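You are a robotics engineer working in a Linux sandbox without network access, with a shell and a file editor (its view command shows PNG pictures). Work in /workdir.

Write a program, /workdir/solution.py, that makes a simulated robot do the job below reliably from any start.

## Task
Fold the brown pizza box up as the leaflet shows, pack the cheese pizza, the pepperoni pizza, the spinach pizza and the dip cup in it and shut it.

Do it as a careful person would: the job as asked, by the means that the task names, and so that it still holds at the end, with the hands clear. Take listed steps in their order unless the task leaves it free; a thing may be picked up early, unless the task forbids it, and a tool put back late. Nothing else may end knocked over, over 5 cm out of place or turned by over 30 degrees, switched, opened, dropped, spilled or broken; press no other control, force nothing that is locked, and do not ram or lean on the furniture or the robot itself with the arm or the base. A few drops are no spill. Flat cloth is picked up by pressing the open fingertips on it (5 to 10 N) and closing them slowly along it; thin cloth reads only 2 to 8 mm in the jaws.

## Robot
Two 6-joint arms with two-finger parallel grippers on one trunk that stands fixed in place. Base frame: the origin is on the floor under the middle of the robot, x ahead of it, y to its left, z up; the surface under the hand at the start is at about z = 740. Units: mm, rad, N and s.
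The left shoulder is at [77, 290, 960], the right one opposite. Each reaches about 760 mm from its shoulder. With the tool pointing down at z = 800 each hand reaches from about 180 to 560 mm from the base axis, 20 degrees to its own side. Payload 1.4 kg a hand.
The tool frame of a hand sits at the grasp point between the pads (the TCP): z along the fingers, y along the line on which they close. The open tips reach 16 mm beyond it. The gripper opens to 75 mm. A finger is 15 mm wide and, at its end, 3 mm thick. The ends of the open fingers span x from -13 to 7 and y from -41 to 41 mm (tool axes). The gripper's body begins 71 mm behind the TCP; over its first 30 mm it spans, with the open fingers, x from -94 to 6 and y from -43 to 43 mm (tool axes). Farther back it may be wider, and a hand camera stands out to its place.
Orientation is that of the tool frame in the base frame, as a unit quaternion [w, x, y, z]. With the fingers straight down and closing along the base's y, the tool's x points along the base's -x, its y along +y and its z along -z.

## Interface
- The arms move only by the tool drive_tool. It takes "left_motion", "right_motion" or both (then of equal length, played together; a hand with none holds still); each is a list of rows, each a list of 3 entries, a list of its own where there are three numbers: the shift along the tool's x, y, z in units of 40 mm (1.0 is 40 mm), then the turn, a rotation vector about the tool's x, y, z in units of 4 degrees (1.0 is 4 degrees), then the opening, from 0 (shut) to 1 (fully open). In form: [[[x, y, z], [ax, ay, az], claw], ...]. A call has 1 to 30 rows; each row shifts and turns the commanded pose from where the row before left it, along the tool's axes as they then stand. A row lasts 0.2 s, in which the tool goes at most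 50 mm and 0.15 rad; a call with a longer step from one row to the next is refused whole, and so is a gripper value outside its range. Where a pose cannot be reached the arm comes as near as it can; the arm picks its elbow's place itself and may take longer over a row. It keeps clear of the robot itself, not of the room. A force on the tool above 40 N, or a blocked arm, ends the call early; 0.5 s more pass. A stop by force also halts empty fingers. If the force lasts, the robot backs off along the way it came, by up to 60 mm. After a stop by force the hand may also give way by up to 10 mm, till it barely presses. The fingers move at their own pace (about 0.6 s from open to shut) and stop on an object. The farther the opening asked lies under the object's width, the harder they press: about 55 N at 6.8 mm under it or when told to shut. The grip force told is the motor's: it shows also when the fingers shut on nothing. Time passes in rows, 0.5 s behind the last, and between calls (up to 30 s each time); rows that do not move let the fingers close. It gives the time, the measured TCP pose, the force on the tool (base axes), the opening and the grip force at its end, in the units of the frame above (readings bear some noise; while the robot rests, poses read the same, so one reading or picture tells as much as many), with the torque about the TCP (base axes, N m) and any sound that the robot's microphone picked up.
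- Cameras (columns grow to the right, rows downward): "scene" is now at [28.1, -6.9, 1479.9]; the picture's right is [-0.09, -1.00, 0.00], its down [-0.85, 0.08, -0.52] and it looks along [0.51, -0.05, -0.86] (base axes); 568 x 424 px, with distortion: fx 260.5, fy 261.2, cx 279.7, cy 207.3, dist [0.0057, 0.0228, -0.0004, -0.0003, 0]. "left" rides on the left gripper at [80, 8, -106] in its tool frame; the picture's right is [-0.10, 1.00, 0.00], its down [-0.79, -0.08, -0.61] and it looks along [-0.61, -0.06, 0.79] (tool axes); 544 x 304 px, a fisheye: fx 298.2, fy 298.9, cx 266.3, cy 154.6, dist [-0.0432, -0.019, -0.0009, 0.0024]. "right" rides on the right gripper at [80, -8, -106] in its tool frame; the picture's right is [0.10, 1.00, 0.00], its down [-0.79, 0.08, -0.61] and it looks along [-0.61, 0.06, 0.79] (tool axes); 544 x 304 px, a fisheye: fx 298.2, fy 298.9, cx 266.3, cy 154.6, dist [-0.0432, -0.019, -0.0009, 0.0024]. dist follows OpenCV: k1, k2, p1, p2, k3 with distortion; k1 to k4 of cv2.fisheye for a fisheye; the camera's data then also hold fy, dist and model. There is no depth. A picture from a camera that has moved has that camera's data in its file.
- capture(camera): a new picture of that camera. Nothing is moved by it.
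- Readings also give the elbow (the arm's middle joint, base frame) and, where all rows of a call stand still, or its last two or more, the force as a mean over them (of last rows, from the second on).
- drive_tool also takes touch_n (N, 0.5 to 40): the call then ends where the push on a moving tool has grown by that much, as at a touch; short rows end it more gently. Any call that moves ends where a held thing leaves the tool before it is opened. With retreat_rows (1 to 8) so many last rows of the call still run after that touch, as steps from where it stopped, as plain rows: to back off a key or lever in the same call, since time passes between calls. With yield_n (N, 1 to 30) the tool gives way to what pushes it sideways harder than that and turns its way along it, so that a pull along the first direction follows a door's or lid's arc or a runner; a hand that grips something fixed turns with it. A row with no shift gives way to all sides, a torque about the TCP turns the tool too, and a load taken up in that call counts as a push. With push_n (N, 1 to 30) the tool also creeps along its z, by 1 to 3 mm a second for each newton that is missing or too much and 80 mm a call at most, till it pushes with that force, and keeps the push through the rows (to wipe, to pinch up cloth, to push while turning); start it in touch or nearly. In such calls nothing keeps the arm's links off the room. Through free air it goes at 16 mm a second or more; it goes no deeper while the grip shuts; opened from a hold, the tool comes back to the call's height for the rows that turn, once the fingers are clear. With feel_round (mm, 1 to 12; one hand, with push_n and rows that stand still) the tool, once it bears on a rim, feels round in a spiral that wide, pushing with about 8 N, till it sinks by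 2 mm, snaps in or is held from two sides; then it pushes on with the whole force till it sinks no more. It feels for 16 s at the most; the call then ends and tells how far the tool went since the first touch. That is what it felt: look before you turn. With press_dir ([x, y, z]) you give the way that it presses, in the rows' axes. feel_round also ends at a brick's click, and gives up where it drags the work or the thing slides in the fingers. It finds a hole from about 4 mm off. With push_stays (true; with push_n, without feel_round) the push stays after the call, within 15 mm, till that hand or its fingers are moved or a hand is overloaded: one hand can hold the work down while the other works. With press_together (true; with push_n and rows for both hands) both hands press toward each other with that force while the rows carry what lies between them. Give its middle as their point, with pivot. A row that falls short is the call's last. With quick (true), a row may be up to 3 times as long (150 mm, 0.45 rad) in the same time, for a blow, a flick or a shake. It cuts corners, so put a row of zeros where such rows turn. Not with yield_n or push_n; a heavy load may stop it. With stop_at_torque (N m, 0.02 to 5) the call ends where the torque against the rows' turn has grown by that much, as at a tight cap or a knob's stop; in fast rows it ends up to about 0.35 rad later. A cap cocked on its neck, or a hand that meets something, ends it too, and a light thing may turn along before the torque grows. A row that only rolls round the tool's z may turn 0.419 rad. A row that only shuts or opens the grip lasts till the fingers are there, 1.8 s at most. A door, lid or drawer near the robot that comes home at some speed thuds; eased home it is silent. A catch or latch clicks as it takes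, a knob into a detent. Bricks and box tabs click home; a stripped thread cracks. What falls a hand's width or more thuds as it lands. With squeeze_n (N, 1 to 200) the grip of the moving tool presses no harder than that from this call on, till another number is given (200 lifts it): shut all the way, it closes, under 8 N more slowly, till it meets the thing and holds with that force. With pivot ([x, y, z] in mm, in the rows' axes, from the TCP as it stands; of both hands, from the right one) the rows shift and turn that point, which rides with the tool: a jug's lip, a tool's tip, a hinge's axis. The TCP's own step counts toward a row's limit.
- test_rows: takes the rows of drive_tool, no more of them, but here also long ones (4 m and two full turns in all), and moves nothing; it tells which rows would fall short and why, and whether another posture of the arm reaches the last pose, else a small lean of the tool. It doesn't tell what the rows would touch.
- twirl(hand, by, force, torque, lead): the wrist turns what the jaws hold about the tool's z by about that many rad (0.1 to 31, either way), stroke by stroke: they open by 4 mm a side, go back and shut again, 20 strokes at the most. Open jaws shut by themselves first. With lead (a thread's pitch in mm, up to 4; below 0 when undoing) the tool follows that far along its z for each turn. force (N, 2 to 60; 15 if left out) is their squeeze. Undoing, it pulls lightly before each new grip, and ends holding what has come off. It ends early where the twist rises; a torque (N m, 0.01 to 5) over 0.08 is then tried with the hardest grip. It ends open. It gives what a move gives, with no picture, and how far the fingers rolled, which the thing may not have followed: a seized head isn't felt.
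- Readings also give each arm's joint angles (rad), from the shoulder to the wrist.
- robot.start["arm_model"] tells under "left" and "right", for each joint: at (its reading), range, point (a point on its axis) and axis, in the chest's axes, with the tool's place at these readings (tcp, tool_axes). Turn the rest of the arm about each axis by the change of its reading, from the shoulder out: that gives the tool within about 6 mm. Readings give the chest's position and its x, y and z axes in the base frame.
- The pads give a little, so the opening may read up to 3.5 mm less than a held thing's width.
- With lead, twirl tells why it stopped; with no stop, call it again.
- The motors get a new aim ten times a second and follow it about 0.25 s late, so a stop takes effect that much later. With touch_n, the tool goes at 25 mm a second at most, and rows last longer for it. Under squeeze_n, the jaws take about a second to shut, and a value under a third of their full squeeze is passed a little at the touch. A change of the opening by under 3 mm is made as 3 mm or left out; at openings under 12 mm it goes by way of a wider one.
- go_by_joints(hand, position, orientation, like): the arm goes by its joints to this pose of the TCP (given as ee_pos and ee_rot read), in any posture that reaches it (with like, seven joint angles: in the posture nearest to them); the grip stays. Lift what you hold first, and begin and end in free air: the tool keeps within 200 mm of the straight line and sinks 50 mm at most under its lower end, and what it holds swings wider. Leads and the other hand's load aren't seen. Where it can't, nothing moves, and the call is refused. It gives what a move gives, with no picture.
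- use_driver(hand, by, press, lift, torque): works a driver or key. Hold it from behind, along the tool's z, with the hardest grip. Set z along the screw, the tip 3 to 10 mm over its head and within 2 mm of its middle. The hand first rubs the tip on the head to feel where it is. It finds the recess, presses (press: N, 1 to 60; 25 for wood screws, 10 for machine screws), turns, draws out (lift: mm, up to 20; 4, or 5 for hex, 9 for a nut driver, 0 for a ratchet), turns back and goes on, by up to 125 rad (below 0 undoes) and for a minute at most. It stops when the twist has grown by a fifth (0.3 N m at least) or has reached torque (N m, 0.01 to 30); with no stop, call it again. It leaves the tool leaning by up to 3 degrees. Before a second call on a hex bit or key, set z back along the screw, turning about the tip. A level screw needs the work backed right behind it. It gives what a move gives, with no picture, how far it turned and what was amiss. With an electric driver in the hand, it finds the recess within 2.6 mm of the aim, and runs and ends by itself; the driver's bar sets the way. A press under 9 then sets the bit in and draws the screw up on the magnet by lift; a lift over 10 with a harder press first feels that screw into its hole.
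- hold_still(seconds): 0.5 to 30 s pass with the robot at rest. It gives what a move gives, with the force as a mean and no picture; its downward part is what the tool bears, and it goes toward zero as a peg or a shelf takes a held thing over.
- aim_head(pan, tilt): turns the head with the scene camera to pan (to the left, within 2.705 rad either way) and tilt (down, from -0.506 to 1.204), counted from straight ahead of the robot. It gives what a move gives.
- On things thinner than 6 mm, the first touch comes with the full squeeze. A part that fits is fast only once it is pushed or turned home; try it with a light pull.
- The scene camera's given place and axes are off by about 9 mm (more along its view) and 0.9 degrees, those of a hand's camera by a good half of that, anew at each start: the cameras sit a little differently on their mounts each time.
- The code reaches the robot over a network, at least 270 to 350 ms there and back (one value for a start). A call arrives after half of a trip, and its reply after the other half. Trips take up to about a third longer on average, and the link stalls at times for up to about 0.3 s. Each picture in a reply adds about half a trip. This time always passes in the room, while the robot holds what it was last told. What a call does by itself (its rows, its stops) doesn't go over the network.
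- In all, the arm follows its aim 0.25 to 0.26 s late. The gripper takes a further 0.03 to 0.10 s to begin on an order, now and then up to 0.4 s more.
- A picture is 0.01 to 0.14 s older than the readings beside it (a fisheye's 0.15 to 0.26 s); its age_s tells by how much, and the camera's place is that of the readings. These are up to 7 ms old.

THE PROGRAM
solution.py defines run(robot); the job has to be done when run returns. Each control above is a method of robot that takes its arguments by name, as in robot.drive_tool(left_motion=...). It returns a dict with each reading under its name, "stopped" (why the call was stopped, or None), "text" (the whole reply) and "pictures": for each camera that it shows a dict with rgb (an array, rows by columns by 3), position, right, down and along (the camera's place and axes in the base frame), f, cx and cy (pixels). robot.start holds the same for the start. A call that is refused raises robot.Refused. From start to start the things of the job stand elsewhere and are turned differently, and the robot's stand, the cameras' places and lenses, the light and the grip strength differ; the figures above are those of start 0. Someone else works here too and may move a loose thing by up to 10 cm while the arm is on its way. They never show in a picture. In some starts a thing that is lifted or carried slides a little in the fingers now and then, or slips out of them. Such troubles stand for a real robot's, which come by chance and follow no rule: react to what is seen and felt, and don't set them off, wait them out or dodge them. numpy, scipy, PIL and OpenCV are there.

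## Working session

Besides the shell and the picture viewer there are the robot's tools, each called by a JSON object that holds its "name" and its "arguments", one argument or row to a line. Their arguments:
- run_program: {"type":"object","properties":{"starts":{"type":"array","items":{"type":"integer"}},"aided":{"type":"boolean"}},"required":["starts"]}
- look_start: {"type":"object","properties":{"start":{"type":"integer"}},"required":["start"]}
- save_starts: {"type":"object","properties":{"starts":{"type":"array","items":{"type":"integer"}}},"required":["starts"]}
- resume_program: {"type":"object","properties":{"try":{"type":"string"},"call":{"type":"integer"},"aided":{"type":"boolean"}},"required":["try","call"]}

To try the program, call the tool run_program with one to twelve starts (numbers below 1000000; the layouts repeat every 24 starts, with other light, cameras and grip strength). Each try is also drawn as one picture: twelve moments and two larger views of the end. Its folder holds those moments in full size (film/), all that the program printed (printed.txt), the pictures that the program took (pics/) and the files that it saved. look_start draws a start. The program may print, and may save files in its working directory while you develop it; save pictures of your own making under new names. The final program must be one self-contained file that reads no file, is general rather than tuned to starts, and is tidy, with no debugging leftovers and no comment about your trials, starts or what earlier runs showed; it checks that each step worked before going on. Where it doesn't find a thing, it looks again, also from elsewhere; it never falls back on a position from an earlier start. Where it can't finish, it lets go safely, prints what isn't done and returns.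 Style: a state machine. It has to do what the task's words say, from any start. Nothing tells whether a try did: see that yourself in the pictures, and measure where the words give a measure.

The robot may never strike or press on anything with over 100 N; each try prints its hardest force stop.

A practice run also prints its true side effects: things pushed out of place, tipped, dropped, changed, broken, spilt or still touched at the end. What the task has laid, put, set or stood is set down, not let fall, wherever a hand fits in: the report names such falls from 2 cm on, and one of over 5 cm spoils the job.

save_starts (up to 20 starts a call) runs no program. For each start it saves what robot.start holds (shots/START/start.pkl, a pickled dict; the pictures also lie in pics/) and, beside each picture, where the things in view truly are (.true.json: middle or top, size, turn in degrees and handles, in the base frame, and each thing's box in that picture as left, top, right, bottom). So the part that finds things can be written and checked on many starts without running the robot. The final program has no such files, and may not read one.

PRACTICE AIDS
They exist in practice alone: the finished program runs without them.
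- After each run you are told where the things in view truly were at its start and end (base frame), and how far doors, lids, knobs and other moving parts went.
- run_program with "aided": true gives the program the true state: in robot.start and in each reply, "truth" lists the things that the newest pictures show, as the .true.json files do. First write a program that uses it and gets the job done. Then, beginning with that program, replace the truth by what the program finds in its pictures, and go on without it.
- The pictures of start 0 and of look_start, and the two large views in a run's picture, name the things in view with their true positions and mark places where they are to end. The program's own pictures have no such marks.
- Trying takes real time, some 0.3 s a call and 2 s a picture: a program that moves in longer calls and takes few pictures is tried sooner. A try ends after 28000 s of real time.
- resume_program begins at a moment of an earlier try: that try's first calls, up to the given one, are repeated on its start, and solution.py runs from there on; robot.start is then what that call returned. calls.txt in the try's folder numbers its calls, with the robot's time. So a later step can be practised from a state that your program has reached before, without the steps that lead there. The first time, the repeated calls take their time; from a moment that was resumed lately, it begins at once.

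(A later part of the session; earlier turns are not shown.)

```bash
cd /workdir; cat src/f_hands.py | head -420
```

```text
# ---------------------------------------------------------------- what the hands do

def leanings(tilts, ways=8, rolls=8):
    """Tool axes that lean from plumb by each of these tilts, all ways round and in all rolls, and the tilt of each."""
    circle = lambda n: rot(Z, np.arange(n) * 360 / n)[:, :, 0]
    pairs = [(rot(axis, tilt) @ plumb(way), tilt) for tilt in tilts for axis in circle(ways if tilt else 1) for way in circle(rolls)]
    return tuple(np.array(part) for part in zip(*pairs))


class Crease:
    """The crease of a panel, across from a point of its free edge."""
    SPRING = .026    # N mm for each degree that it is bent from its rest and each mm of its length

    def __init__(self, box, name, spot):
        _, at, out, _ = PANELS[name]
        flat = box.folded({name: 0})
        self.name, self.width = name, (spot - at) @ out
        self.foot = flat.place(name, spot - out * self.width)
        self.out, self.up = flat.ways(name)
        self.length = np.ptp(PANELS[name][3] @ np.cross(out, Z)[:2])
        self.rest = box.angles[name]

    def along(self, angle):
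        return self.out * np.cos(np.radians(angle)) + self.up * np.sin(np.radians(angle))

    def normal(self, angle):
        return self.along(angle + 90)

    def at(self, angle, radius, behind=0.):
        return self.foot + self.along(angle) * radius - self.normal(angle) * behind

    def moment(self, angle):
        """What it takes to bend it so far: it springs, and beyond a limit it also takes a set."""
        return self.SPRING * self.length * np.clip(angle - self.rest, 0, .4 * angle + 7)

    def scoop(self, sign, lean, end, hangs):
        """Strokes by which the outer finger of the open hand takes a panel up and bends it over. A panel that lies on the table is
        first pried up by a hard push on its edge, so that the finger can get under it."""
        def aim(angle, under, push, shift=0 * Z, bears=1):
            grip = np.interp(angle, (55, 100), (1, .45))
            tip = V(4, 37.5 * grip * sign, 16)
            point = self.at(angle, self.width) - np.interp(angle, (35, 90), (under, 12)) * Z
            point = point if angle < 90 else self.at(angle, self.width - np.interp(angle, (90, 120), (12, 16)), 1.5)
            level = np.interp(angle, (35, 60, 120, 145, 170), (push, *bend * V(1, 1, .55, .1)))
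            level *= np.clip((angle - self.rest + 10) / 50, 0, 1) if self.rest > 30 else 1
            force = Z * np.interp(angle, (0, 10, 45, 100, 130, 170), (3, 8, 7, 0, -.9 * bend, -1.6 * bend)) - self.out * level
            force = force * bears if point[2] > TABLE + .5 or hangs else V(*force[:2] * bears, -7)
            return Aim(point + shift, rot(self.out, lean) @ plumb(self.out, sign * Y, tip), grip, tip, force, springy=angle > 65)

        strokes, start, bend = [], self.rest * (self.rest > 15), 1.8 * self.length / self.width
        if not start and not hangs:
            pry = [aim(angle, 1.5, 26) for angle in range(5, 36, 5)] + [aim(30, 1.5, 12), aim(25, 1.5, 4), aim(22, 1.5, 0, 10 * self.out, 0)]
            strokes = [[aim(0, 1.5, 0, 8 * self.out, 0)], [aim(0, 1.5, 6), aim(0, 1.5, 22)], pry]
            start = 9
        under = 8 if hangs else min(1.5 + self.width * np.sin(np.radians(start)), 12)
        marks = [start] + [mark for mark in (40, 76, 96, 114, 132, 150) if start + 15 < mark < end - 8] + [end]
        arcs = [[aim(angle, under, 10) for angle in np.linspace(a, b, int((b - a) / 6) + 2)[1:]] for a, b in zip(marks, marks[1:])]
        arcs[0][:1] = aim(start, under, 12).steps_to(arcs[0][0], 8)
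        if end > 130:
            arcs.append([arcs[-1][-1].but(force=2.6 * bend * self.normal(end + 8), springy=False)])
        back = np.linspace(end, .6 * end - 18, 6)
        return [*strokes, [aim(start, under, 0, (8 + start / 10) * self.out, 0)], [aim(start, under, 12)], *arcs,
                [aim(angle, 12, 0, bears=max(1 - k / 3, 0)) for k, angle in enumerate(back)] + [aim(back[-1], 12, 0, 5 * self.out + 25 * Z, 0)]]

    def roll(self, sign, lean, first, end, rest, righting):
        """Strokes by which a hand takes an upright ear loosely between its fingers, from above, and rolls it round its crease.
        To spare the wrist's range, the hand stands aslant to the ear till that has reached the first angle.
        The roll pushes a loose side out, so the hand at last pinches the ear and draws the side in by so many degrees."""
        down = np.cross(self.out, self.up) * -np.sign(np.cross(self.out, self.up)[2])

        def aim(angle, grip=.2, pushes=1):
            slant = np.clip(first - angle, 0, 48)
            R = lean @ frame(down, sign * self.along(angle + slant))
            play = max(6 - slant / 25 - 10 * abs(R[:, 2] @ self.normal(angle)) / (R[:, 2] @ down), 0)
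            return Aim(self.at(angle, 38, -play * pushes) + 9.5 * down, R, grip + .25 * np.tan(np.radians(slant)), V(2, 0, 6), squeeze=10)

        way = [aim(angle) for angle in np.linspace(self.rest, end, 20)[1:]]
        way[-1] = way[-1].but(force=self.normal(end) * self.moment(end) / 38)
        held = aim(rest, 0, 0)
        drawn = held.shifted(np.radians(righting) * (30 * self.along(90) + 46 * down))
        righted = [held] * 6 + held.steps_to(drawn.but(force=3 * down), 6) + [drawn.but(force=3 * down)] * 10
        return [[aim(self.rest, .5, 0)], [aim(self.rest, .2, 0)], way,
                [aim(angle, .2, 0) for angle in np.linspace(end, rest, 8)] + (righted if righting else [])
                + [drawn.but(grip=.35)] * 2 + [held.shifted(-35 * down, grip=.35)]]


class Front(Crease):
    """The front wall, the wall top and the inner wall, which roll up together. The curl is the sum of the upper two creases."""
    SPRING, INNER = .04, 44.2

    def __init__(self, box, x):
        super().__init__(box, 'front wall', V(x, -144.5, 0))
        self.curl = box.angles['wall top'] + box.angles['inner wall']

    def touch(self, wall, curl, radius, behind=0.):
        """A point of the inner wall, and the force there that holds all three creases so."""
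        top = 3.5 * self.along(wall + np.clip(curl - 10, curl / 2, 96))
        knee = self.at(wall, self.width) + top
        point = knee + top + radius * self.along(wall + curl) - behind * self.normal(wall + curl)
        levers = np.cross(np.cross(self.out, self.up), [point - self.foot, point - knee])
        moments = self.moment(wall), np.interp(curl - self.curl, (0, 24, 100), (0, 170, 250))
        return point, levers.T @ np.linalg.solve(levers @ levers.T + 30 * np.eye(2), moments)

    def scoop(self, sign, lean):
        """Strokes by which the outer finger of the open hand pries the edge up, gets under it and bends all three creases."""
        def aim(wall, curl, under, push, shift=0 * Z, bears=1):
            grip = np.interp(wall + curl, (70, 130), (1, .45))
            tip = V(4, 37.5 * grip * sign, 16)
            point, force = self.touch(wall, curl, self.INNER) if wall + curl < 90 else self.touch(wall, curl, self.INNER - 12, 1.5)
            force = force - np.interp(wall, (20, 50), (push, 0)) * unit(point - self.foot) + np.interp(wall, (30, 55), (5, 0)) * Z
            point = point - np.interp(wall + curl, (40, 89, 90), (under, max(under, 12 * (under > 2)), 0)) * Z
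            force = force * bears if point[2] > TABLE + .5 else V(*force[:2] * bears, -7)
            return Aim(point + shift, rot(self.out, lean) @ plumb(self.out, sign * Y, tip), grip, tip, force)

        strokes, wall, curl = [], self.rest, self.curl
        if wall + curl / 2 < 14:
            beside, grasp = aim(0, 0, 1.5, 0, 8 * self.out, 0), [aim(0, 0, 1.5, 11)]
            pry = lambda *pairs: [aim(0, 0, 1.5, 7)] + [aim(a, .9 * a, 1.5, push) for a, push in pairs]
            strokes = [[beside], grasp, pry((2, 5), (4, 5), (7, 5), (4, 4), (2, 2)) + [aim(1, 1, 1.5, 0, 3 * self.out, 0), beside], grasp,
                       pry(*((a, 5) for a in (2, 4, 7, 10, 14, 18, 22, 26, 30)), (22, 3), (15, 1)) + [aim(12, 8, 1.5, 0, 6 * self.out, 0)]]
            wall, curl = 8, 2
        way = [(a, np.interp(a, (wall, 45, 90), (curl, max(curl, 36), 66))) for a in np.arange(90, wall + 2, -5)[::-1]] + [(90, c) for c in range(72, 103, 6)]
        arc = [aim(a, c, 12, 2) for a, c in way]
        back = [aim(a, c, 12, 0, bears=max(1 - k / 4, 0)) for k, (a, c) in enumerate(np.linspace(way[-1], (45, 42), 7))]
        return [*strokes, [aim(wall, curl, 12, 0, 9 * self.out, 0)], [aim(wall, curl, 12, 3)], arc[:5], arc[5:-6], arc[-6:], back + [back[-1].shifted(8 * self.out + 25 * Z)]]

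    def tuck(self, sign, lean):
        """Strokes by which one finger curls the inner wall over and down, while the other comes to bear on the front wall's top.
        The jaws shut aslant, which lifts the inner wall, so that its tabs slide over the floor and do not jam."""
        corner = self.at(90, self.width + .5, 1.5)

        def aim(wall, curl, behind=1.5):
            point, force = self.touch(wall, curl, 33, behind)
            R = rot(np.cross(Z, self.out), -np.interp(curl, (105, 145), (0, 17))) @ rot(self.out, lean) @ plumb(np.cross(self.out, Z) * sign)
            grip = (58 if curl <= 100 else (point - corner) @ R[:, 1] * sign + np.interp(curl, (118, 145), (19, 0))) / 75
            tip = V(4, (37.5 * grip + np.interp(wall + curl, (150, 180), (3, 0))) * sign, 16)
            force = force if curl < 100 else -np.interp(curl, (120, 145), (1, 4)) * self.out - np.interp(curl, (125, 145), (8, 13)) * Z
            return Aim(point, R, grip, tip, force)

        way = np.linspace((self.rest, self.curl), (90, np.clip(self.curl + 34, 78, 98)), 9)
        last = aim(90, 155).by_tip(TIPS).but(force=-4 * self.out - 6 * Z, squeeze=45)
        shut = last.shifted(7 * sign * -last.R[:, 1], grip=0., force=-5 * self.out - 12 * Z)
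        seated = shut.shifted(4 * self.out + Z, R=rot(np.cross(self.out, Z), 10) @ shut.R, force=-3 * self.out - 18 * Z)
        away = seated.but(grip=.5, force=0 * Z)
        return [[aim(*way[0], 14).but(force=0 * Z)], [aim(*pair) for pair in way], [aim(90, c) for c in range(int(way[-1][1]) + 6, 121, 6)],
                [aim(90, c) for c in range(125, 156, 5)], [last, last.towards(shut, .5)] + [shut] * 8, [seated] * 4,
                [seated.but(squeeze=13)] * 6, [seated.but(squeeze=8)] * 6, [away] * 3 + [away.shifted(-38 * away.R[:, 2])]]


class Lid(Crease):
    """The back wall and the lid, which rise together, and the flap at their end. The slope is the sum of the first two creases."""
    LENGTH, FLAP = 183.3, 39.3

    def __init__(self, box):
        super().__init__(box, 'back wall', V(0, 144.4, 0))
        self.slope, self.flap = self.rest + box.angles['lid'], box.angles['flap']
        self.hinge = np.cross(self.out, Z)

    def touch(self, wall, slope, radius, behind=0.):
        return self.at(wall, self.width) + radius * self.along(slope) - behind * self.normal(slope)

    def push(self, sign, lean, wall, slope, radius, tilt, grip=0., off=0.):
        """The aim of a hand whose leading finger pushes on the lid's outside."""
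        R = rot(self.out, lean) @ rot(self.hinge, -tilt) @ plumb(self.out, sign * Y)
        force = self.normal(slope) * np.interp(slope, (self.slope, 115, 180), (0, 170, 230)) / radius
        return Aim(self.touch(wall, slope, radius, 2 + off), R, grip, V(2, -sign * (37.5 * grip + 2), 16), force)

    def lift(self, sign, lean):
        """Strokes by which a hand lifts the lid by its flap, so that it stays off the table, then gets under it,
        slides down to its crease and brings the back wall upright."""
        def pinch(slope, grip=0., off=0.):
            along = self.along(slope + self.flap)
            R = rot(self.normal(slope + self.flap), lean) @ frame(-along, sign * self.hinge)
            return Aim(self.touch(.4 * slope, slope, self.LENGTH) + (self.FLAP - 17 + off) * along, R, grip, squeeze=14)

        def aim(wall, slope, radius):
            tilt = np.interp(slope, (30, 58), (38, 62))
            under = (self.LENGTH - radius) * np.tan(np.radians(max(102 - tilt - slope, 0)))
            pushed = self.push(self.roll_of(pinch(0)), 0, wall, slope, radius, tilt, off=min(under, 25))
            return pushed.but(force=self.normal(slope) * self.moment(wall) / (radius + self.width))

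        def way(*marks):
            return [aim(*mark) for a, b in zip(marks, marks[1:]) for mark in np.linspace(a, b, 6)[1:]]

        start, lid = max(self.slope, 0), max(self.slope - self.rest, 11)
        under, raised, near = (5, 11, 163), (30, 58, 163), (52, 52 + lid, 5)
        first = aim(*under if self.slope < 54 else (self.rest, self.slope, 5)).but(force=0 * Z)
        strokes = [[pinch(start, .6, 30), pinch(start, .6)], [pinch(start)] * 4, [pinch(slope) for slope in np.linspace(start, 58, 12)[1:]],
                   [pinch(slope) for slope in (46, 34, 22)] + [pinch(20, .5)] * 2 + [pinch(20, .5, 35)]] if self.slope < 14 else []
        strokes.append([first.shifted(150 * self.out + 90 * Z if self.slope >= 54 else 60 * self.out + 130 * Z), first.shifted(60 * self.out), first])
        strokes += [way(under, raised), way(raised, (37, 62, 90), near)] if self.slope < 54 else []
        back = [aim(wall, wall + lid, 5).but(force=0 * Z) for wall in (80, 65, 50)]
        return [*strokes, way(near, (70, 70 + lid, 5), (93, 93 + lid, 5)), back + [back[-1].shifted(150 * self.out + 50 * Z)]]

    def roll_of(self, aim):
        return np.sign(aim.R[:, 1] @ self.out)

    def lower(self, sign, lean, slope):
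        """The aim of an open hand whose one finger pushes the lid over, near its crease, so that the back wall is upright
        before the wings get to the ears. The other finger comes to stand behind the back wall."""
        tilt = np.interp(slope, (75, 120, 140, 156, 172), (62, 50, 42, 34, 21))
        wall, grip = np.interp(slope, (self.slope, 115), (self.rest, 90)), np.interp(slope, (125, 155), (.88, .75))
        return self.push(sign, lean, wall, slope, 55, tilt, grip)

    def felt_by(self, hand):
        """How far the box has slid toward its back, and the lid's slope, from the fingertips of the hand that lowers it."""
        tip = hand.aim.tip
        slid = (hand.now(tip * [1, 0, 1] - np.sign(tip) * Y * hand.width / 2).point - self.foot) @ self.out - CARD / 2
        lever = hand.now(tip).point - self.at(90, self.width) - slid * self.out
        return slid, np.degrees(np.arctan2(lever @ Z, lever @ self.out) % (2 * np.pi) + 1 / norm(lever))

    def guide(self, before, height, push=0., tilt=-1.):
        """The aim of open fingers whose sides make a steep ramp for the flap's edge, so far before the lid's crease and so high."""
        point = self.foot - before * self.out + (height - CARD / 2) * Z
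        return Aim(point, frame(rot(self.hinge, tilt) @ -Z, self.out), .9, V(6, 0, 15), push * self.out)


class Hands(Rig):
    """Looks, presses and folds."""
    AXES, TILTS = leanings((0, 15, 30, 42, 54))

    def stances(self, hand, points, costs, obstacles, avoid=None, limit=50., grip=0.):
        """The cost and the aim of the best way for the fingertips to stand on one of the points, clear of the obstacles
        and of the other arm's balls to avoid. Open fingers both stand."""
        level = abs(self.AXES[:, 2, 1]) * grip < .01
        R, tilts = self.AXES[level], self.TILTS[level]
        q = hand.joints(points[:, None], R, TIPS).reshape(-1, 6)
        cost = (costs[:, None] + (tilts / 30) ** 2).ravel() + np.maximum(22 - slack(q), 0) / 8
        order = np.argsort(cost)[:(slack(q) > 6).sum()]
        best = limit, None
        for part in np.array_split(order, len(order) // 200 + 1):
            if not len(part) or cost[part[0]] > best[0]:
                break
            gaps = self.clearance(hand, q[part], grip, obstacles) + 2
            if avoid is not None:
                gaps = np.minimum(gaps, gap(hand.balls(q[part], grip, GUARD), avoid) - 14)
            total = cost[part] + np.where(gaps > 2, np.maximum(20 - gaps, 0) / 8, np.inf)
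            point, axes = divmod(part[total.argmin()], len(R))
            best = min(best, (total.min(), Aim(points[point], R[axes], grip)), key=lambda pair: pair[0])
        return best

    def land(self, hand, aim, depth=15.):
        """Comes down on the surface that lies about at the aim. Tells whether it is there."""
        self.move(hand, aim.shifted(5 * Z), speed=10)
        free = hand.force[2]
        for down in np.arange(1, depth, 1.7):
            self.move(hand, aim.shifted(-down * Z), speed=3)
            if hand.force[2] > np.clip(free + 3, 4.5, 6):
                self.felt(hand, aim.point[2] - .5)
                return True
        return False

    def press(self, hand, aim, force):
        """Presses the shut fingertips on the card."""
        self.travel(hand, aim.shifted(16 * Z))
        if not self.land(hand, aim):
            raise Trouble('nothing is felt under the fingertips')
        self.move(hand, hand.aim.but(point=V(*hand.aim.point[:2], hand.now().point[2]), force=-Z * force), still=2)
        self.bear_down(hand, force)

    def bear_down(self, hand, force):
        """Goes a little deeper till the hand presses down with about that force."""
        for _ in range(3):
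            short = force - (hand.force[2] - hand.load()[2]) / 2
            if short > 2.5:
                self.move(hand, hand.aim.shifted(-Z * min(short / 2, 4)), speed=1.5, still=2)

    def expect_box(self):
        """Makes sure that nobody has moved the box since it was last looked at."""
        if self.whereabouts(self.view(), [self.box], 130, 300):
            raise Trouble('the box is not where it was')

    def whereabouts(self, view, guesses, span, margin=60):
        """The box's rough place if a view shows it, by that margin, away from where it is thought to be, else None."""
        plan = Plan(view)
        score, box = plan.search([guess.moved(*guess.centre[:2], guess.yaw + turn) for guess in guesses for turn in range(-48, 49, 3)], span)
        if self.box: say('whereabouts', (box.centre - self.box.centre)[:2], box.yaw - self.box.yaw, score - plan.search(guesses, 4)[0])
        return box if not self.box or score > plan.search(guesses, 4)[0] + margin else None

    def let_up(self, *hands):
        """Ends a press without dragging the card."""
        self.follow({hand: [hand.aim.shifted(4 * Z, force=0 * Z), hand.aim.shifted(30 * Z, force=0 * Z)] for hand in hands}, speed=9)

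    def bearing(self, stance, aims):
        """The aims of a working hand and of the other, which presses the card down and bears against it.
        The level part of each force is turned toward that other hand, so that the box does not swing round."""
        pairs = []
        for aim in aims:
            level, toward = aim.force * [1, 1, 0], unit((stance.point - aim.point) * [1, 1, 0])
            if not stance.grip and level @ toward > .8 * norm(level) > 0:
                level = toward * (level @ level) / (level @ toward)
            pairs.append((aim.but(force=level + aim.force[2] * Z), stance.but(force=stance.force[2] * Z - .6 * level)))
        return zip(*pairs)

    def work(self, hand, aims, **options):
        holder = self.other(hand)
        self.follow(dict(zip((hand, holder), self.bearing(holder.aim, aims))), **options)

    def viewpoints(self, hand, targets, distances):
        """Aims from which the hand's camera sees one of the targets just ahead of the open fingers, and their joints."""
        R = self.AXES[self.TILTS < 45][:, None, None]
        offset = hand.mount[0] - TIPS + V(-.44, 0, .9) * V(*distances)[:, None]
        points = np.array(targets)[:, None] - apply(R, offset)
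        R = np.broadcast_to(R, (*points.shape, 3)).reshape(-1, 3, 3)
        points = points.reshape(-1, 3)
        q, other = hand.joints(points, R, TIPS), self.other(hand)
        good = np.flatnonzero((slack(q) > 8) & (points[:, 2] > TABLE + 75))
        good = good[(self.clearance(hand, q[good], 1, self.obstacles()) > 25)
                    & (gap(hand.balls(q[good], 1, GUARD), other.balls(other.sent, other.aim.grip, GUARD)) > 25)]
        return [Aim(points[i], R[i], 1.) for i in good], q[good]

    def look_from(self, hand, aim):
        self.travel(hand, aim)
        self.move(hand, aim, still=2)
        return self.view(hand)

    def vantage(self, names, earlier):
        """The hand and the aim, away from those of the earlier views, from which the edges best show how these creases stand.
        An edge shows well by its flutes or against the table."""
        box, options = self.box, []
        moving = box.carried(names[:1])
        motions = np.array([box.folded({name: box.angles[name] + 1}).rim[0] - box.rim[0] for name in names])
        target = box.rim[0][box.CUT & moving].mean(0)
        for hand in self.hands:
            for aim in self.viewpoints(hand, [target], (200, 250))[0]:
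                view = hand.lens_at(aim)
                index, point, across, backed = view.outline(box, box.CUT)
                ground = view.on_level(point, TABLE)
                clear = ~backed & (ground[:, 0] > self.table_edge + 10) & (self.before_leaflet(ground) > 0)
                weight = np.where(clear | ((box.rim[2][index] * unit(view.p - point)).sum(1) > .4), 1, .3)
                shifts = ((view.project(point + motions[:, index]) - view.project(point)) * across).sum(-1) * weight * moving[index]
                told = np.linalg.slogdet(shifts @ shifts.T + np.eye(len(names)))[1] / len(names) + np.log((clear & ~moving[index]).sum() + 10)
                told -= sum(6 * max(.7 - norm(unit(view.p - target) - unit(other.p - target)), 0) for other in earlier)
                options.append((told - abs(hand.command(aim) - hand.q).max() / 5, hand, aim))
        for _, hand, aim in sorted(options, key=lambda option: -option[0])[:20]:
            if self.route(hand, aim)[2] > 5:
                return hand, aim
        raise Trouble('no hand can get a view of the box')

    def calibrate(self, hand, looks=6):
        """Looks at the flat blank from the postures that show much of it and tell most about the arm's errors."""
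        first, views = 12 * self.hands.index(hand), []
        aims, q = self.viewpoints(hand, [self.box.at(x, y) for x in (-50, 50) for y in (-110, 0, 120, 250)], (230, 290))
        shown = np.array([hand.lens_at(aim).shows(self.box.rim[0][self.box.CUT][::6], 20).mean() for aim in aims])
        seen = np.array([hand.dependence(joints) for joints in q]) / np.repeat([1.2, .3], 3)[:, None]
        known, told = np.linalg.inv(self.doubt[first:first + 12, first:first + 12]), seen.transpose(0, 2, 1) @ seen
        for _ in range(looks):
            choice = (np.linalg.slogdet(known + told)[1] - .25 * abs(q - hand.q).max(1) - 6 * np.maximum(.55 - shown, 0)).argmax()
            known, shown[choice] = known + told[choice], 0
            views.append(self.look_from(hand, aims[choice]))
        shifts = [shift for view in views if (shift := hand.camera_shift(view)) is not None]
        hand.shift = np.median(shifts, 0) if shifts else hand.shift
        for view in views:
            hand.place_camera(view)
            looks -= self.fit(view, least=.75)
        if looks > 2:
            raise Trouble(f'the {hand.name} camera does not find the blank')

    def drag(self, goal, spots):
        """Slides the box to the goal with both hands pressed on it, each on one of its flat spots. They creep on the card,
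        so they go farther than it does."""
        box, stance, avoid = self.box, {}, None
        way = [box.moved(*(box.centre + (goal.centre - box.centre) * share * 1.3)[:2], box.yaw + (goal.yaw - box.yaw) * share * 1.5)
               for share in np.linspace(0, 1, 7)]
        for hand, flat in zip(self.hands[::-box.lid_side], spots):
            ends = np.array([[end.at(x, y, CARD) for x, y in flat] for end in (box, way[-1])])
            reach = norm((ends - hand.arm.base)[..., :2])
            nearest = ends[..., 0].min(0)
            costs = np.maximum(reach - 430, 0).sum(0) / 40 + np.maximum(375 - nearest, 0) / 6 + 99 * (nearest < self.table_edge + 20)
            _, aim = self.stances(hand, ends[0], costs, self.obstacles(), avoid)
            if aim is None:
                raise Trouble('no place to press on the box')
            spot = (aim.point - box.centre) @ box.axes
            stance[hand] = spot, aim
            avoid = hand.sweep([aim.but(point=step.at(*spot)) for step in way])
        for hand, (_, aim) in stance.items():
            self.press(hand, aim, 10)
        plans = {}
        for hand, (spot, _) in stance.items():
            points = [hand.aim.point + step.at(*spot) - box.at(*spot) for step in way]
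            pulls = 4.3 * unit(np.gradient(points, axis=0))
            plans[hand] = [hand.aim.but(point=point, force=pull - 10 * Z) for point, pull in zip(points, pulls)]
        self.box = goal
        self.unsettle(10, 2.5)
        self.follow(plans, speed=8, still=2)
        for _ in range(2):
            lags = {hand: (aims[-1].point - hand.now().point) * [1, 1, 0] for hand, aims in plans.items()}
            self.follow({hand: [hand.aim.shifted(lag + 4 * unit(lag))] for hand, lag in lags.items()}, speed=6, still=2)
        self.follow({hand: [hand.aim.but(point=hand.now().point, force=-10 * Z)] for hand in plans}, speed=8)
        self.let_up(*self.hands)

    def brace(self, worker, aims, spots, boxes, limit, grip):
        """The cost and the aim of the best press for the other hand while the worker goes through its aims.
        Shut fingertips have to stand in the line of the push."""
        points = np.array([self.box.at(x, y, CARD) for x, y in spots])
        start = max(aims, key=lambda aim: norm(aim.force[:2]))
        off_line = np.degrees(np.arccos(np.clip(unit((points - start.point)[:, :2]) @ unit(start.force[:2]), -1, 1))) * (not grip)
        costs = (off_line / 16) ** 2 + norm(points - start.point) / 150
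        costs[(points[:, 0] < self.table_edge + 15 + 35 * grip) | (off_line > 33)] = np.inf
        hands, (centres, radii) = (worker, self.other(worker)), worker.sweep(aims)
        for margin in (0, 8, 16, 30):
            cost, stance = self.stances(hands[1], points, costs, self.obstacles(*boxes), (centres, radii + margin), limit, grip)
            if not stance or min(gap(*(hand.balls(hand.command(aim), aim.grip, GUARD) for hand, aim in zip(hands, pair)))
                                 for pair in zip(*self.bearing(stance.but(force=-25 * Z), aims))) > 13:
                return cost, stance
        return limit, None

    def strain(self, hand, aims):
        """How awkward these aims are for a hand; endless where it cannot go through them."""
        q = np.array([hand.joints(aim.point, aim.R, aim.tip) for aim in aims])
        loaded = min(slack(hand.command(aim)) for aim in aims)
        if slack(q).min() < 2 or loaded < -2:
            return np.inf
        grips, loose = np.array([aim.grip for aim in aims]), self.obstacles(None)
        standing = self.box.folded(dict.fromkeys(self.outcomes[-1], 0)).balls
        room = min(self.clearance(hand, q, grips, loose).min(), gap(hand.ends(q, grips), loose).min() - 3,
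                   gap(hand.balls(q, grips, HULL[HULL[:, 3] < -45]), standing).min() - 3)
        return np.inf if room < -1 else max(20 - slack(q).min(), 0) / 8 + max(3 - loaded, 0) / 2 + max(6 - room, 0) / 4
```

```bash
cd /workdir; tail -n +421 src/f_hands.py; cat src/f_pack.py
```

```text
    def variety(self):
        """A little chance in the costs, so that a step that has failed is tried in another way."""
        return self.chance.random() * min(self.failures, 3)

    def team(self, options, spots, boxes, grip=0.):
        """Of the options (cost, hand, parts of its aims), the best together with a press of the other hand on one of the spots."""
        best = 20., None
        options = [(cost + self.strain(hand, sum(parts, [])[::2]) + self.variety(), hand, parts) for cost, hand, parts in options]
        for cost, hand, parts in sorted(options, key=lambda option: option[0])[:16]:
            if cost + 1 < best[0]:
                aims = sum((part[::-3] for part in parts), [parts[0][0], parts[0][0].shifted(25 * Z)])
                more, stance = self.brace(hand, aims, spots, boxes, best[0] - cost, grip)
                if stance:
                    best = cost + more, (hand, parts, stance)
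        if best[1] is None:
            raise NoRoom('the two hands find no room')
        hand, parts, stance = best[1]
        say('team', round(best[0], 1), hand.name, (parts[0][0].point - self.box.centre) @ self.box.axes, parts[0][0].R[:, 2].round(2).tolist(), 'holder', (stance.point - self.box.centre) @ self.box.axes, stance.R[:, 2].round(2).tolist())
        return best[1]

    def bend(self, hand, strokes, stance, press, dwell):
        """One hand presses the card down; the other makes its strokes on a panel, and dwells before the last, which lets it go."""
        holder, first, offset, more = self.other(hand), strokes[0][0].but(force=0 * Z), 0 * Z, 0.
        self.park(hand)
        self.unsettle(3, 1)
        self.press(holder, stance, press)
        self.expect_box()
        self.travel(hand, first.shifted(22 * Z))
        if strokes[0][0].force[2] < 0 and self.land(hand, first):
            offset = (hand.now(first.tip).point[2] - TABLE) * Z
        for stroke in strokes[:-1]:
            aims = [aim.shifted(offset, force=aim.force + more * aim.springy * unit(aim.force * [1, 1, 0])) for aim in stroke]
            self.work(hand, aims, speed=5, squeeze_n=stroke[-1].squeeze)
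            peek(hand, 'stroke')
            ahead = (hand.now(hand.aim.tip).point - hand.aim.point) @ unit(hand.aim.force * [1, 1, 0])
            more += .15 * (np.clip(ahead, -2, 10) - ahead) * hand.aim.springy
            if ahead > 22:
                self.work(hand, [hand.aim.but(force=0 * Z)], speed=10)
                raise Trouble('the finger has slipped off the card')
        peek(hand, 'over', 0)
        self.wait(dwell)
        self.work(hand, strokes[-1], speed=10, squeeze_n=strokes[-1][-1].squeeze)
        self.assume()
        self.park(hand)
        self.let_up(holder)


class Packer(Hands):
    """Also carries the things into the box and shuts it."""
    HOLD = 9.       # how high over its foot a thing is held

    def things_in(self, view):
        """The foot of each thing that a view shows on the table, on a board or in the box."""
        feet = {}
        for thing, tops in sightings(view).items():
            for top in tops[::-1]:
                if top[0] > self.table_edge - 60 and self.before_leaflet(top) > -10:
                    ground = TABLE + (CARD if self.box.holds(top) else BOARD)
                    feet[thing] = view.on_level(top, ground + thing.level) - thing.level * Z
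        return feet

    def seek(self, thing):
        """Looks for a thing with the hands' cameras, in the box and all over the table."""
        spots = [(hand, V(x, y * hand.arm.side, TABLE)) for x, y in ((420, 90), (400, 420), (620, 420), (500, 620), (560, 200)) for hand in self.hands]
        for hand, spot in spots:
            self.park(self.other(hand))
            aims = sorted(self.viewpoints(hand, [spot], (330,))[0], key=lambda aim: (aim.R @ hand.mount[1])[2, 2])
            aim = next((aim for aim in aims[:12] if self.route(hand, aim)[2] > 5), None)
            feet = self.things_in(self.look_from(hand, aim)) if aim else {}
            if thing in feet:
                return feet[thing]
        raise Trouble(f'the {thing.name} is not found')

    def side_grips(self, hand, middles, tilt, grip, obstacles):
        """The cost and the aim of the best way to hold something at one of these middles by its sides, with the tool tilted so."""
        turns = np.arange(-105, 106, 15)
        headings = np.degrees(np.arctan2(*(middles - hand.arm.base).T[1::-1]))[:, None] + turns
        R = rot(Z, headings) @ rot(Y, -tilt) @ frame(-Z, -X)
        q, gaps = hand.joints(middles[:, None], R, PADS), []
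        for shift in (0, 35 * Z, 70 * Z, 14 * Z - 70 * R[..., 2]):
            above = hand.joints(middles[:, None] + shift, R, PADS)
            gaps.append(self.clearance(hand, np.nan_to_num(above), grip, obstacles))
        gaps = np.min(gaps, 0)
        costs = np.where((gaps > 1) & (slack(q) > 2), np.maximum(16 - gaps, 0) / 3 + np.maximum(15 - slack(q), 0) / 6 + (turns / 70) ** 2, np.inf)
        return [(row.min(), Aim(middle, axes[row.argmin()], grip, PADS)) for row, middle, axes in zip(costs, middles, R)]

    def plan_transfer(self, thing, foot, tilts=(0, 12, 22, 30, 36, 42, 47, 51, 54)):
        """The best hand with its aims for taking a thing up and for setting it down in a free corner of the box."""
        obstacles, best = self.obstacles(), (np.inf,)
        spots = [self.box.at(x, y, CARD) for x in (-41, 41) for y in (-37, 41)]
        spots = np.array([spot for spot in spots if all(norm(spot - other) > 58 for other in self.feet.values())]).reshape(-1, 3)
        for hand, tilt in itertools.product(self.hands, tilts):
            (cost, pick), = self.side_grips(hand, foot[None] + self.HOLD * Z, tilt, 1., obstacles)
            if cost < np.inf:
                for more, place in self.side_grips(hand, spots + (self.HOLD + 2) * Z, tilt, (thing.width + 9) / 75, obstacles):
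                    more += 3 * ((place.point - self.box.centre)[1] * hand.arm.side < 0)
                    best = min(best, (cost + more + (tilt / 25) ** 2, hand, pick, place, tilt), key=lambda option: option[0])
        if best[0] == np.inf:
            raise Trouble(f'the {thing.name} cannot be taken into the box')
        say('transfer', thing.name, round(best[0], 1), best[1].name, best[4], (best[3].point - self.box.centre) @ self.box.axes, best[2].R[:, 0].round(2), best[3].R[:, 0].round(2))
        return best[1:4]

    def approach(self, thing, foot):
        """Brings a hand before the thing and finds it with that hand's camera. Gives the plan for it."""
        for _ in range(3):
            hand, pick, place = self.plan_transfer(thing, foot)
            self.park(self.other(hand))
            view = self.look_from(hand, pick.shifted(-70 * pick.R[:, 2] + 10 * Z))
            tops = sightings(view, foot[2] - TABLE + thing.level, 2)[thing]
            seen = next((seen for top in tops[:3] if (seen := locate(view, thing, top)) is not None), None)
            if seen is None:
                break
            foot, moved = seen, norm(seen - foot)
            say('seen', thing.name, foot, 'moved', moved, truly(thing))
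            pick = pick.but(point=foot + self.HOLD * Z)
            if moved < 30 and slack(hand.command(pick)) > 1:
                return hand, pick, place
        raise Trouble(f'the {thing.name} is not found')

    def take(self, hand, thing, pick):
        """Shuts the fingers gently on the thing and lifts it."""
        self.move(hand, pick.shifted(-35 * pick.R[:, 2] + 2 * Z), speed=15, still=2)
        self.settle(hand, pick)
        peek(hand, 'width')
        for _ in range(4):
            width = hand.width
            self.move(hand, hand.aim.but(grip=0.), still=3, squeeze_n=3.2)
            if width - hand.width < 1 or abs(hand.width - thing.width + 1) < 2:
                break
        say('width', hand.width)
        peek(hand, 'width')
        if not -10 < hand.width - thing.width < 3:
            raise Trouble(f'the fingers have missed the {thing.name}')
        self.move(hand, hand.aim, still=2, squeeze_n=5)
        say('width', hand.width)
        hand.cargo = thing

    def settle(self, hand, aim):
        """Goes to an aim, and makes up for what the arm falls short by."""
        self.move(hand, aim.shifted(4 * Z), speed=7, still=2)
        lag = aim.point + 4 * Z - hand.now(aim.tip).point
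        self.move(hand, aim.shifted(np.clip(lag, -5, 5) * [.6, .6, 1]), speed=3, still=2)

    def set_down(self, hand, place):
        """Lowers the thing till it all but stands, lets it go and rises."""
        self.settle(hand, place.but(grip=0.))
        hand.cargo = None
        self.move(hand, hand.aim.but(grip=place.grip), still=4)
        self.move(hand, hand.aim.shifted(55 * Z), speed=10, squeeze_n=25)

    def transfer(self, thing, foot):
        self.feet.pop(thing, None)
        hand, pick, place = self.approach(thing, foot)
        self.take(hand, thing, pick)
        try:
            self.move(hand, hand.aim.shifted(20 * Z), speed=6)
            self.travel(hand, place.shifted(25 * Z, grip=0.))
        except Trouble:
            if hand.width > thing.width - 12:
                self.travel(hand, pick.shifted(25 * Z, grip=0.))
                self.set_down(hand, pick)
            raise
        if hand.width < thing.width - 12:
            raise Trouble(f'the {thing.name} has slipped out of the fingers')
        self.set_down(hand, place)
        self.feet[thing] = place.point - (self.HOLD + 2) * Z

    def shut(self):
        """One hand lowers the lid. The other keeps the box from sliding, then pushes the flap in and guides it down.
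        Its fingers rub sideways on the flap meanwhile, so that it does not stick to them."""
        pusher, guide = self.hands[::self.box.lid_side]
        lid = Lid(self.box)
        style = min(itertools.product((1, -1), (0, -12, 12)),
                    key=lambda style: self.strain(pusher, [lid.lower(*style, a) for a in (lid.slope, 110, 170)]) + self.variety())
        aims, stop = [lid.lower(*style, slope) for slope in np.linspace(lid.slope, 161, 21)], lid.guide(197, 36, 0, 20)

        def together(guided, held):
            self.follow({guide: guided, pusher: [held.but(force=held.force - aim.force) for aim in guided]}, speed=4, still=2, squeeze_n=25)

        self.travel(guide, lid.guide(220, 36, 0, 20))
        self.travel(pusher, aims[0].shifted(130 * lid.out))
        self.expect_box()
        self.unsettle(5, 1.5)
        self.follow({pusher: [aims[0].shifted(15 * lid.out)], guide: [stop]})
        self.follow({pusher: aims, guide: [stop.but(force=-aim.force * [1, 1, 0]) for aim in aims]}, speed=8, still=2, squeeze_n=25)
        for _ in range(5):
            say('slope', V(*lid.felt_by(pusher)))
            if (short := 161 - lid.felt_by(pusher)[1]) > 1.5:
                self.move(pusher, pusher.aim.shifted(-.8 * short * Z), speed=3, still=2)
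        held, slid = pusher.aim, lid.felt_by(pusher)[0]
        self.move(guide, lid.guide(212 - slid, 36, 0, 20), lid.guide(220 - slid, 64), speed=6, still=2)
        peek(guide, 'beside', 0); say('slope', V(*lid.felt_by(pusher)))
        together([lid.guide(204 - slid, 64), lid.guide(193 - slid, 61, 2), lid.guide(179 - slid, 56, 4)], held)
        for _ in range(2):
            lag = (lid.guide(179 - lid.felt_by(pusher)[0], 56).point - guide.now(stop.tip).point) @ lid.out
            together([guide.aim.shifted(np.clip(lag, -4, 6) * lid.out)], held)
        peek(guide, 'tuck', 0); say('slope', V(*lid.felt_by(pusher)))
        ramp = guide.aim
        for _ in range(10):
            if (slope := lid.felt_by(pusher)[1]) < 173:
                held = lid.lower(*style, min(slope + 17, 183))
                together([ramp.but(grip=.3)] * 3 + [ramp] * 3, held)
                peek(guide, 'rub', 0); say('slope', V(*lid.felt_by(pusher)))
        together([ramp.shifted(4 * Z, force=0 * Z), ramp.shifted(4 * Z - 30 * lid.out, force=0 * Z)], held)
        peek(guide, 'free', 0); say('slope', V(*lid.felt_by(pusher)))
        self.wait(10)
        back = [lid.lower(*style, a).but(force=0 * Z) for a in (170, 160, 140, 120, 100, 75)]
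        self.move(pusher, *back, back[-1].shifted(60 * lid.out + 30 * Z), speed=8)
        self.let_up(guide)
        self.assume()
```

```bash
cd /workdir; cat src/g_job.py
```

```text
# ---------------------------------------------------------------- the job

FRONT = ('front wall', 'wall top', 'inner wall')
LID = ('back wall', 'lid')
ENDS_OF_BOX = ('far ', 'near ')
LOCKED = 245            # the least sum of the front's creases with the tabs in their slots
SET = .65               # the share of a bend, beyond its first 11 degrees, that stays


@dataclass(frozen=True)
class Fold:
    """A step of the leaflet."""
    plan: str               # the method that plans it
    creases: tuple
    least: float            # what they add up to when it is done
    rest: float = 0.        # where a single crease should come to rest
    most: float = 0.        # how far it may be bent for that
    before: str = 'base'    # the panel that bars this step once it is up


FOLDS = (*(Fold('plan_side', (end + 'side',), 83, 89, 160, end + 'front ear') for end in ENDS_OF_BOX),
         *(Fold('plan_ear', (end + 'front ear',), 78, 93, 165, 'front wall') for end in ENDS_OF_BOX),
         *(Fold('plan_ear', (end + 'side',), 80, 93, 165, 'front wall') for end in ENDS_OF_BOX),
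         Fold('plan_front', FRONT, 80), Fold('plan_tuck', FRONT, LOCKED),
         *(Fold('plan_ear', (end + 'back ear',), 66, 88, 165, 'back wall') for end in ENDS_OF_BOX),
         *(Fold('plan_wing', (end + 'wing',), 88, 95, 172, 'back wall') for end in ENDS_OF_BOX),
         Fold('plan_flap', ('flap',), 48, 58, 125, 'back wall'))
LID_UP = Fold('plan_lid', LID, 32)


class Job:
    """The state machine: each state is a method that gives the name of the next. Every step that touches the box is followed
    by 'inspect', which measures what it did, and by 'choose', which repeats it or goes on."""
    MOST_TRIES, MOST_TROUBLES = 5, 25

    def __init__(self, robot):
        self.rig = Packer(robot)
        self.tries, self.troubles, self.calibrated = Counter(), 0, False
        self.fold, self.farther, self.places = None, Counter(), []
        self.place, self.thing, self.packed, self.undone = None, None, {}, 'the box is not folded'

    def step(self, state):
        try:
            return getattr(self, state)()
        except (Trouble, self.rig.robot.Refused) as trouble:
            print(f'{state}: {trouble}')
            self.troubles += 1
            self.rig.withdraw()
            return 'give_up' if self.troubles > self.MOST_TROUBLES else 'inspect' if self.calibrated else 'survey'

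    def give_up(self):
        self.rig.withdraw()
        print('Not finished:', self.undone)

    # Looking

    def overview(self, guesses, span):
        """Clears the view and finds the box, in one of these states, with the scene camera; if need be from other sides."""
        rig = self.rig
        for hand in rig.hands:
            rig.park(hand)
        for pan in (None, .3, -.3):
            if pan is not None:
                rig.note(rig.robot.aim_head(pan=pan, tilt=1.))
            view = rig.view()
            found = rig.whereabouts(view, guesses, span)
            if found:
                rig.box = found
                rig.unsettle(span / 13, 3)
            placed = [guess.moved(*rig.box.centre[:2], rig.box.yaw) for guess in guesses if guess.lid_side == rig.box.lid_side]
            free = list(rig.outcomes[-1])
            rig.box = fold_to_fit([view], placed, free, (20, 10, 5)) if free else placed[0]
            seen = rig.fit(view, skip=free)
            if pan is not None:
                rig.note(rig.robot.aim_head(pan=0., tilt=1.))
            if seen:
                return view
        raise Trouble('the box is not found')

    def survey(self):
        rig = self.rig
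        rig.box = None
        rig.forget()
        rig.note(rig.robot.aim_head(pan=0., tilt=1.))
        for hand in rig.hands:
            rig.park(hand, afresh=True)
        view = self.overview([Box(450, -84 * side, 0, side) for side in (1, -1)], 400)
        plan = Plan(view)
        rig.table_edge, rig.leaflet = plan.table_edge(), plan.leaflet(rig.box)
        return 'calibrate'

    def calibrate(self):
        rig = self.rig
        before = rig.view()
        for hand in rig.hands:
            rig.calibrate(hand)
            rig.park(hand)
        after = rig.view()
        before.p, before.R = after.p, after.R
        for view in (before, after):
            view.register(rig.box, np.diag(np.repeat([20., 1], 3) ** 2))
        say('moved px', norm(before.project(rig.box.rim[0]) - after.project(rig.box.rim[0])).max())
        if norm(before.project(rig.box.rim[0]) - after.project(rig.box.rim[0])).max() > 1.5:
            raise Trouble('the blank has been moved')
        self.calibrated = True
        return 'inspect'

    def inspect(self):
        """Finds the box and the things, and measures the creases that the last step has worked on."""
        rig = self.rig
        view = self.overview([rig.box.folded(outcome) for outcome in rig.outcomes], 130)
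        self.note_table(view)
        free = list(rig.outcomes[-1])
        if free:
            views = [view]
            for _ in range(2):
                hand, aim = rig.vantage(self.fold.creases, views[1:])
                views.append(rig.look_from(hand, aim))
                rig.park(hand)
                rig.fit(views[-1], skip=free, earlier=views[:-1])
                rig.box = fold_to_fit(views, [rig.box.folded(outcome) for outcome in rig.outcomes], free)
            measured(self, free, views)
            short = self.fold.rest - rig.box.folds(self.fold.creases)
            if 0 < short < .6 * self.fold.rest:
                self.farther[self.fold] += min(short / SET, 15)
            if rig.box.folds(FRONT) > LOCKED:
                rig.box = rig.box.folded({end + name: 90 for end in ENDS_OF_BOX for name in ('side', 'front ear')})
        rig.outcomes = [{}]
        return 'choose'

    def note_table(self, view):
        """Notes where the things and their boards are, and the best place for the box."""
        rig, plan = self.rig, Plan(view)
        rig.table_edge, rig.leaflet = plan.table_edge(), plan.leaflet(rig.box)
        rig.feet = rig.things_in(view)
        if self.thing in rig.feet:
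            self.note_packed(rig.feet[self.thing])
        rig.feet = {**{thing: foot for thing, foot in rig.feet.items() if not rig.box.holds(foot)},
                    **{thing: rig.box.at(*spot) for thing, spot in self.packed.items()}}
        rig.boards = plan.boards(rig.box, rig.table_edge, [foot for foot in rig.feet.values() if not rig.box.holds(foot)])
        self.note_places(plan)

    def note_places(self, plan):
        """Ranks the places to which the box can be slid: square to the robot, within easy reach, clear of the other things.
        The sides are best taken up well on the table or well over its edge."""
        rig, box, room = self.rig, self.rig.box, plan.room(self.rig.box, self.rig.table_edge)
        creased = box.angles['flap'] > 40
        least = max(rig.table_edge + 102, 395) if creased else 395
        goals = np.array([(*box.centre[:2], box.yaw)] + [(least + x, y, 0) for x in range(-40, 31, 5) for y in range(-204, 205, 6)])
        outline = np.unique(((box.rim[0] - box.centre) @ box.axes * [.1, .1 * box.lid_side, 0]).round(), axis=0) * 10

        def placed(points, poses):
            return points @ rot(Z, poses[:, 2]).transpose(0, 2, 1) + poses[:, None] * [1, 1, 0]

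        gaps = [sample(room, plan.cells(placed(outline, goals[0] + (goals - goals[0]) * share))[..., ::-1]).min(1) for share in (.33, .67, 1)]
        x, y, yaw = goals.T
        costs = abs(x - least) + abs(y + 84 * box.lid_side) / 2 + 5 * abs(yaw) + 4 * np.maximum(45 - gaps[-1], 0) + 20 * np.maximum(10 - np.min(gaps, 0), 0)
        if creased:
            costs += 3 * np.maximum(least - x, 0) * (least > 395)
        else:
            far_side = placed(np.array([(91, y * box.lid_side, 0) for y in range(-150, 330, 30)]), goals)
            costs += 4 * np.maximum(130 - rig.before_leaflet(far_side).min(1), 0)
            costs += 6 * np.maximum(23 - abs(x - rig.table_edge - 133), 0) * (box.angles['near side'] < 40)
        order = 1 + costs[1:].argsort()
        self.places = [box.moved(*goals[i]) for i in order if costs[i] < costs[order[0]] + 250]
        self.place = self.places[0] if costs[0] > costs[order[0]] + (35 if box.angles['far side'] < 40 else 55) else None
        say('place', self.places[0].centre, round(costs[order[0]]), round(costs[0]), rig.table_edge, rig.leaflet.min(), {t.name[:4]: f.round().tolist() for t, f in rig.feet.items()})

    def note_packed(self, foot):
        """Counts the thing in hand as packed if that place, where it has been seen, is in the box."""
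        if self.rig.box.holds(foot):
            self.packed[self.thing] = (foot - self.rig.box.centre) @ self.rig.box.axes
            self.thing = None

    def is_due(self, fold):
        """Whether a fold has still to be made. A little less will do where it has been made more than once."""
        box, allowance = self.rig.box, 2 * max(self.tries['make_fold', fold] - 1, 0)
        return box.folds(fold.creases) < fold.least - allowance and box.angles[fold.before] < 30

    def choose(self):
        """Picks the first step that is not done yet."""
        rig, box = self.rig, self.rig.box
        folds = [fold for fold in FOLDS if self.is_due(fold)]
        loose = [thing for thing in THINGS if thing not in self.packed]
        self.fold = folds[0] if folds else LID_UP
        if folds:
            state, what = 'seat' if box.folds(FRONT) > LOCKED and rig.clicks < 2 and not self.tries['seat', self.fold] else 'make_fold', self.fold
            self.undone = f'the {what.creases[0]} is not folded, nothing is packed and the box is not shut'
        elif loose:
            state, self.thing, what = 'pack', loose[0], loose[0]
            self.undone = f'not packed: {", ".join(thing.name for thing in loose)}; the box is not shut'
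        elif box.folds(LID) < 176.5:
            state = 'make_fold' if box.angles['back wall'] < LID_UP.least else 'shut' if box.folds(LID) < 168 else 'press_lid'
            what, self.undone = LID_UP, 'the box is not shut'
        else:
            return 'finish'
        if self.place and box.folds(LID) < 10 and self.tries['shift', what] < 3 and not self.tries['make_room', what]:
            state = 'shift'
        rig.failures = self.tries[state, what]
        self.tries[state, what] += 1
        return state if self.tries[state, what] <= self.MOST_TRIES else 'give_up'

    def finish(self):
        for hand in self.rig.hands:
            self.rig.park(hand)
        print('The box is folded, packed and shut.')

    # Folding

    def make_fold(self):
        try:
            plan = getattr(self, self.fold.plan)()
        except NoRoom:
            return 'make_room'
        self.rig.bend(*plan)
        return 'inspect'

    def make_room(self):
        """Finds the best place for the box at which the hands can make the fold."""
        rig, box, tried = self.rig, self.rig.box, [self.rig.box]
        self.tries['make_room', self.fold] += 1
        for place in self.places:
            if len(tried) < 20 and min(norm(place.centre - other.centre) for other in tried) > 17:
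                tried.append(place)
                rig.box = box.moved(*place.centre[:2], 0)
                try:
                    getattr(self, self.fold.plan)()
                    self.place = rig.box
                    return 'shift'
                except NoRoom:
                    continue
                finally:
                    rig.box, rig.outcomes = box, [{}]
        return 'give_up'

    def shift(self):
        floor = [(0, 2)] if self.packed else [(x, y) for x in range(-70, 71, 20) for y in (-70, -40, -10)]
        self.rig.drag(self.place, [floor, [(x, y) for x in range(-70, 71, 20) for y in (230, 260)]])
        return 'inspect'

    def seat(self):
        """Presses the inner wall right down, so that its tabs click home."""
        rig = self.rig
        aims = [(hand, Aim(rig.box.at(0, -91, 52), plumb(way * rig.box.axes[:, 1]), .8)) for hand in rig.hands for way in (1, -1)]
        hand, aim = min(aims, key=lambda pair: rig.strain(pair[0], pair[1:]) + norm(pair[1].point - pair[0].arm.base) / 100)
        rig.press(hand, aim, 32)
        rig.let_up(hand)
        return 'inspect'

    # The plan for a fold is the working hand, its strokes, the other hand's stance and press, and the seconds to hold the bend.

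    def overbend(self):
        return min(self.fold.rest / SET + 11 + self.farther[self.fold], self.fold.most)

    def plan_panel(self, edges, spots):
        """Takes a panel up at one of these points of its edge and bends it over, while the other hand presses on one of the spots."""
        rig, (name,), angle = self.rig, self.fold.creases, self.overbend()
        creases = [Crease(rig.box, name, V(*edge, 0)) for edge in edges]
        options = [(abs(lean) / 12, hand, crease.scoop(sign, lean, angle, crease.at(0, crease.width + 10)[0] < rig.table_edge))
                   for hand in rig.hands for crease in creases for lean in (0, -14, 14) for sign in (1, -1)]
        return *rig.team(options, spots, [rig.box.folded({name: a}) for a in (45, 90, angle)]), 27, 12

    def plan_side(self):
        name, = self.fold.creases
        sign = PANELS[name][2][0]
        self.rig.expect([name.replace('side', part) for part in ('side', 'front ear', 'back ear')], (45, 0, 0), (86, -10, -10), (91, -28, -28))
        return self.plan_panel([(140 * sign, y) for y in range(-60, 61, 30)], [(x * sign, y) for x in range(-35, 26, 15) for y in range(-80, 81, 20)])

    def plan_wing(self):
        sign = PANELS[self.fold.creases[0]][2][0]
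        self.rig.expect(self.fold.creases, [45], [96])
        return self.plan_panel([(127.7 * sign, y) for y in range(215, 291, 25)], [(x * sign, y) for x in range(-35, 26, 15) for y in range(170, 311, 20)])

    def plan_flap(self):
        self.rig.expect(self.fold.creases, [28], [60])
        return self.plan_panel([(x, 367) for x in (-30, 0, 30)], [(x, y) for x in range(-40, 41, 20) for y in range(195, 271, 15)])

    def plan_ear(self):
        """Rolls an ear in. A side that leans out is drawn in by its front ear."""
        rig, name, angle = self.rig, self.fold.creases[0].replace('side', 'front ear'), self.overbend()
        toward = PANELS[name][2][1]
        crease = Crease(rig.box, name, V(138 * np.sign(PANELS[name][3][0, 0]), 127 * toward, 0))
        leans = [(hand, tilt, rot(np.cross(crease.foot - hand.arm.base, Z), tilt)) for hand in rig.hands for tilt in (0, 10, 20, 30)]
        options = [((tilt / 18) ** 2 + (first + 8) / 18, hand, crease.roll(sign, lean, first, angle, self.fold.rest, 22 * (toward < 0)))
                   for hand, tilt, lean in leans for sign in (1, -1) for first in (-8, 7, 22)]
        spots = [(x, y) for x in range(-40, 41, 20) for y in ((0, 20, 40, 60, 80) if toward < 0 else (-50, -30, 200, 230, 260, 290))]
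        rig.expect([name, PANELS[name][0]][:1 + (toward < 0)], (45, 86), (88, 76), (88, 86))
        return *rig.team(options, spots, [rig.box.folded({name: a}) for a in (90, angle)], grip=.8), 16, 12

    def team_for_front(self, strokes, rows):
        rig = self.rig
        options = [(abs(lean) / 12 + abs(x) / 25, hand, strokes(Front(rig.box, x), sign, lean))
                   for hand in rig.hands for x in (0, -15, 15) for lean in (0, -14, 14) for sign in (1, -1)]
        boxes = [rig.box.folded(dict(zip(FRONT, (90, a, a)))) for a in (30, 50)]
        return rig.team(options, [(x, y) for x in range(-40, 41, 20) for y in rows], boxes, grip=.8)

    def plan_front(self):
        self.rig.expect(FRONT, (22, 15, 0), (52, 47, 2))
        return *self.team_for_front(Front.scoop, range(-10, 61, 14)), 18, 10

    def plan_tuck(self):
        self.rig.clicks = 0
        self.rig.expect(FRONT, (55, 55, 35), (88, 75, 60), (90, 83, 96))
        return *self.team_for_front(Front.tuck, (60, 80, 120, 160)), 20, 1

    def plan_lid(self):
        rig = self.rig
        options = [(abs(lean) / 12, hand, Lid(rig.box).lift(sign, lean)) for hand in rig.hands for lean in (0, -14, 14) for sign in (1, -1)]
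        boxes = [rig.box.folded(dict(zip(LID, angles))) for angles in ((45, 20), (90, 14))]
        rig.expect(LID, (14, 8), (30, 30), (50, 11))
        return *rig.team(options, [(x, y) for x in (-8, 0, 8) for y in (-12, -4, 4)], boxes), 15, 5

    # Packing and shutting

    def pack(self):
        rig = self.rig
        in_sight = self.thing in rig.feet and self.tries['pack', self.thing] % 3
        foot = rig.feet[self.thing] if in_sight else rig.seek(self.thing)
        self.note_packed(foot)
        if self.thing:
            rig.transfer(self.thing, foot)
        return 'inspect'

    def expect_lid(self):
        rest = min(self.rig.box.angles['flap'], 70)
        self.rig.expect((*LID, 'flap'), (90, 90, 88), (88, 76, rest), (48, 38, rest))

    def shut(self):
        self.expect_lid()
        self.rig.shut()
        return 'inspect'

    def press_lid(self):
        """Pushes a lid that stands a little ajar right down."""
        rig = self.rig
        self.expect_lid()
        hand, top = rig.hands[::rig.box.lid_side][1], Lid(rig.box).guide(166, 50.5)
        rig.travel(hand, top.shifted(60 * Z))
        rig.move(hand, top.shifted(8 * Z, force=-2 * Z), top.but(force=-4 * Z), speed=5, still=2)
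        peek(hand, 'press', 0)
        rig.wait(10)
        rig.let_up(hand)
        return 'inspect'


def run(robot):
    job, state = Job(robot), 'survey'
    while state:
        state = job.step(state)
```

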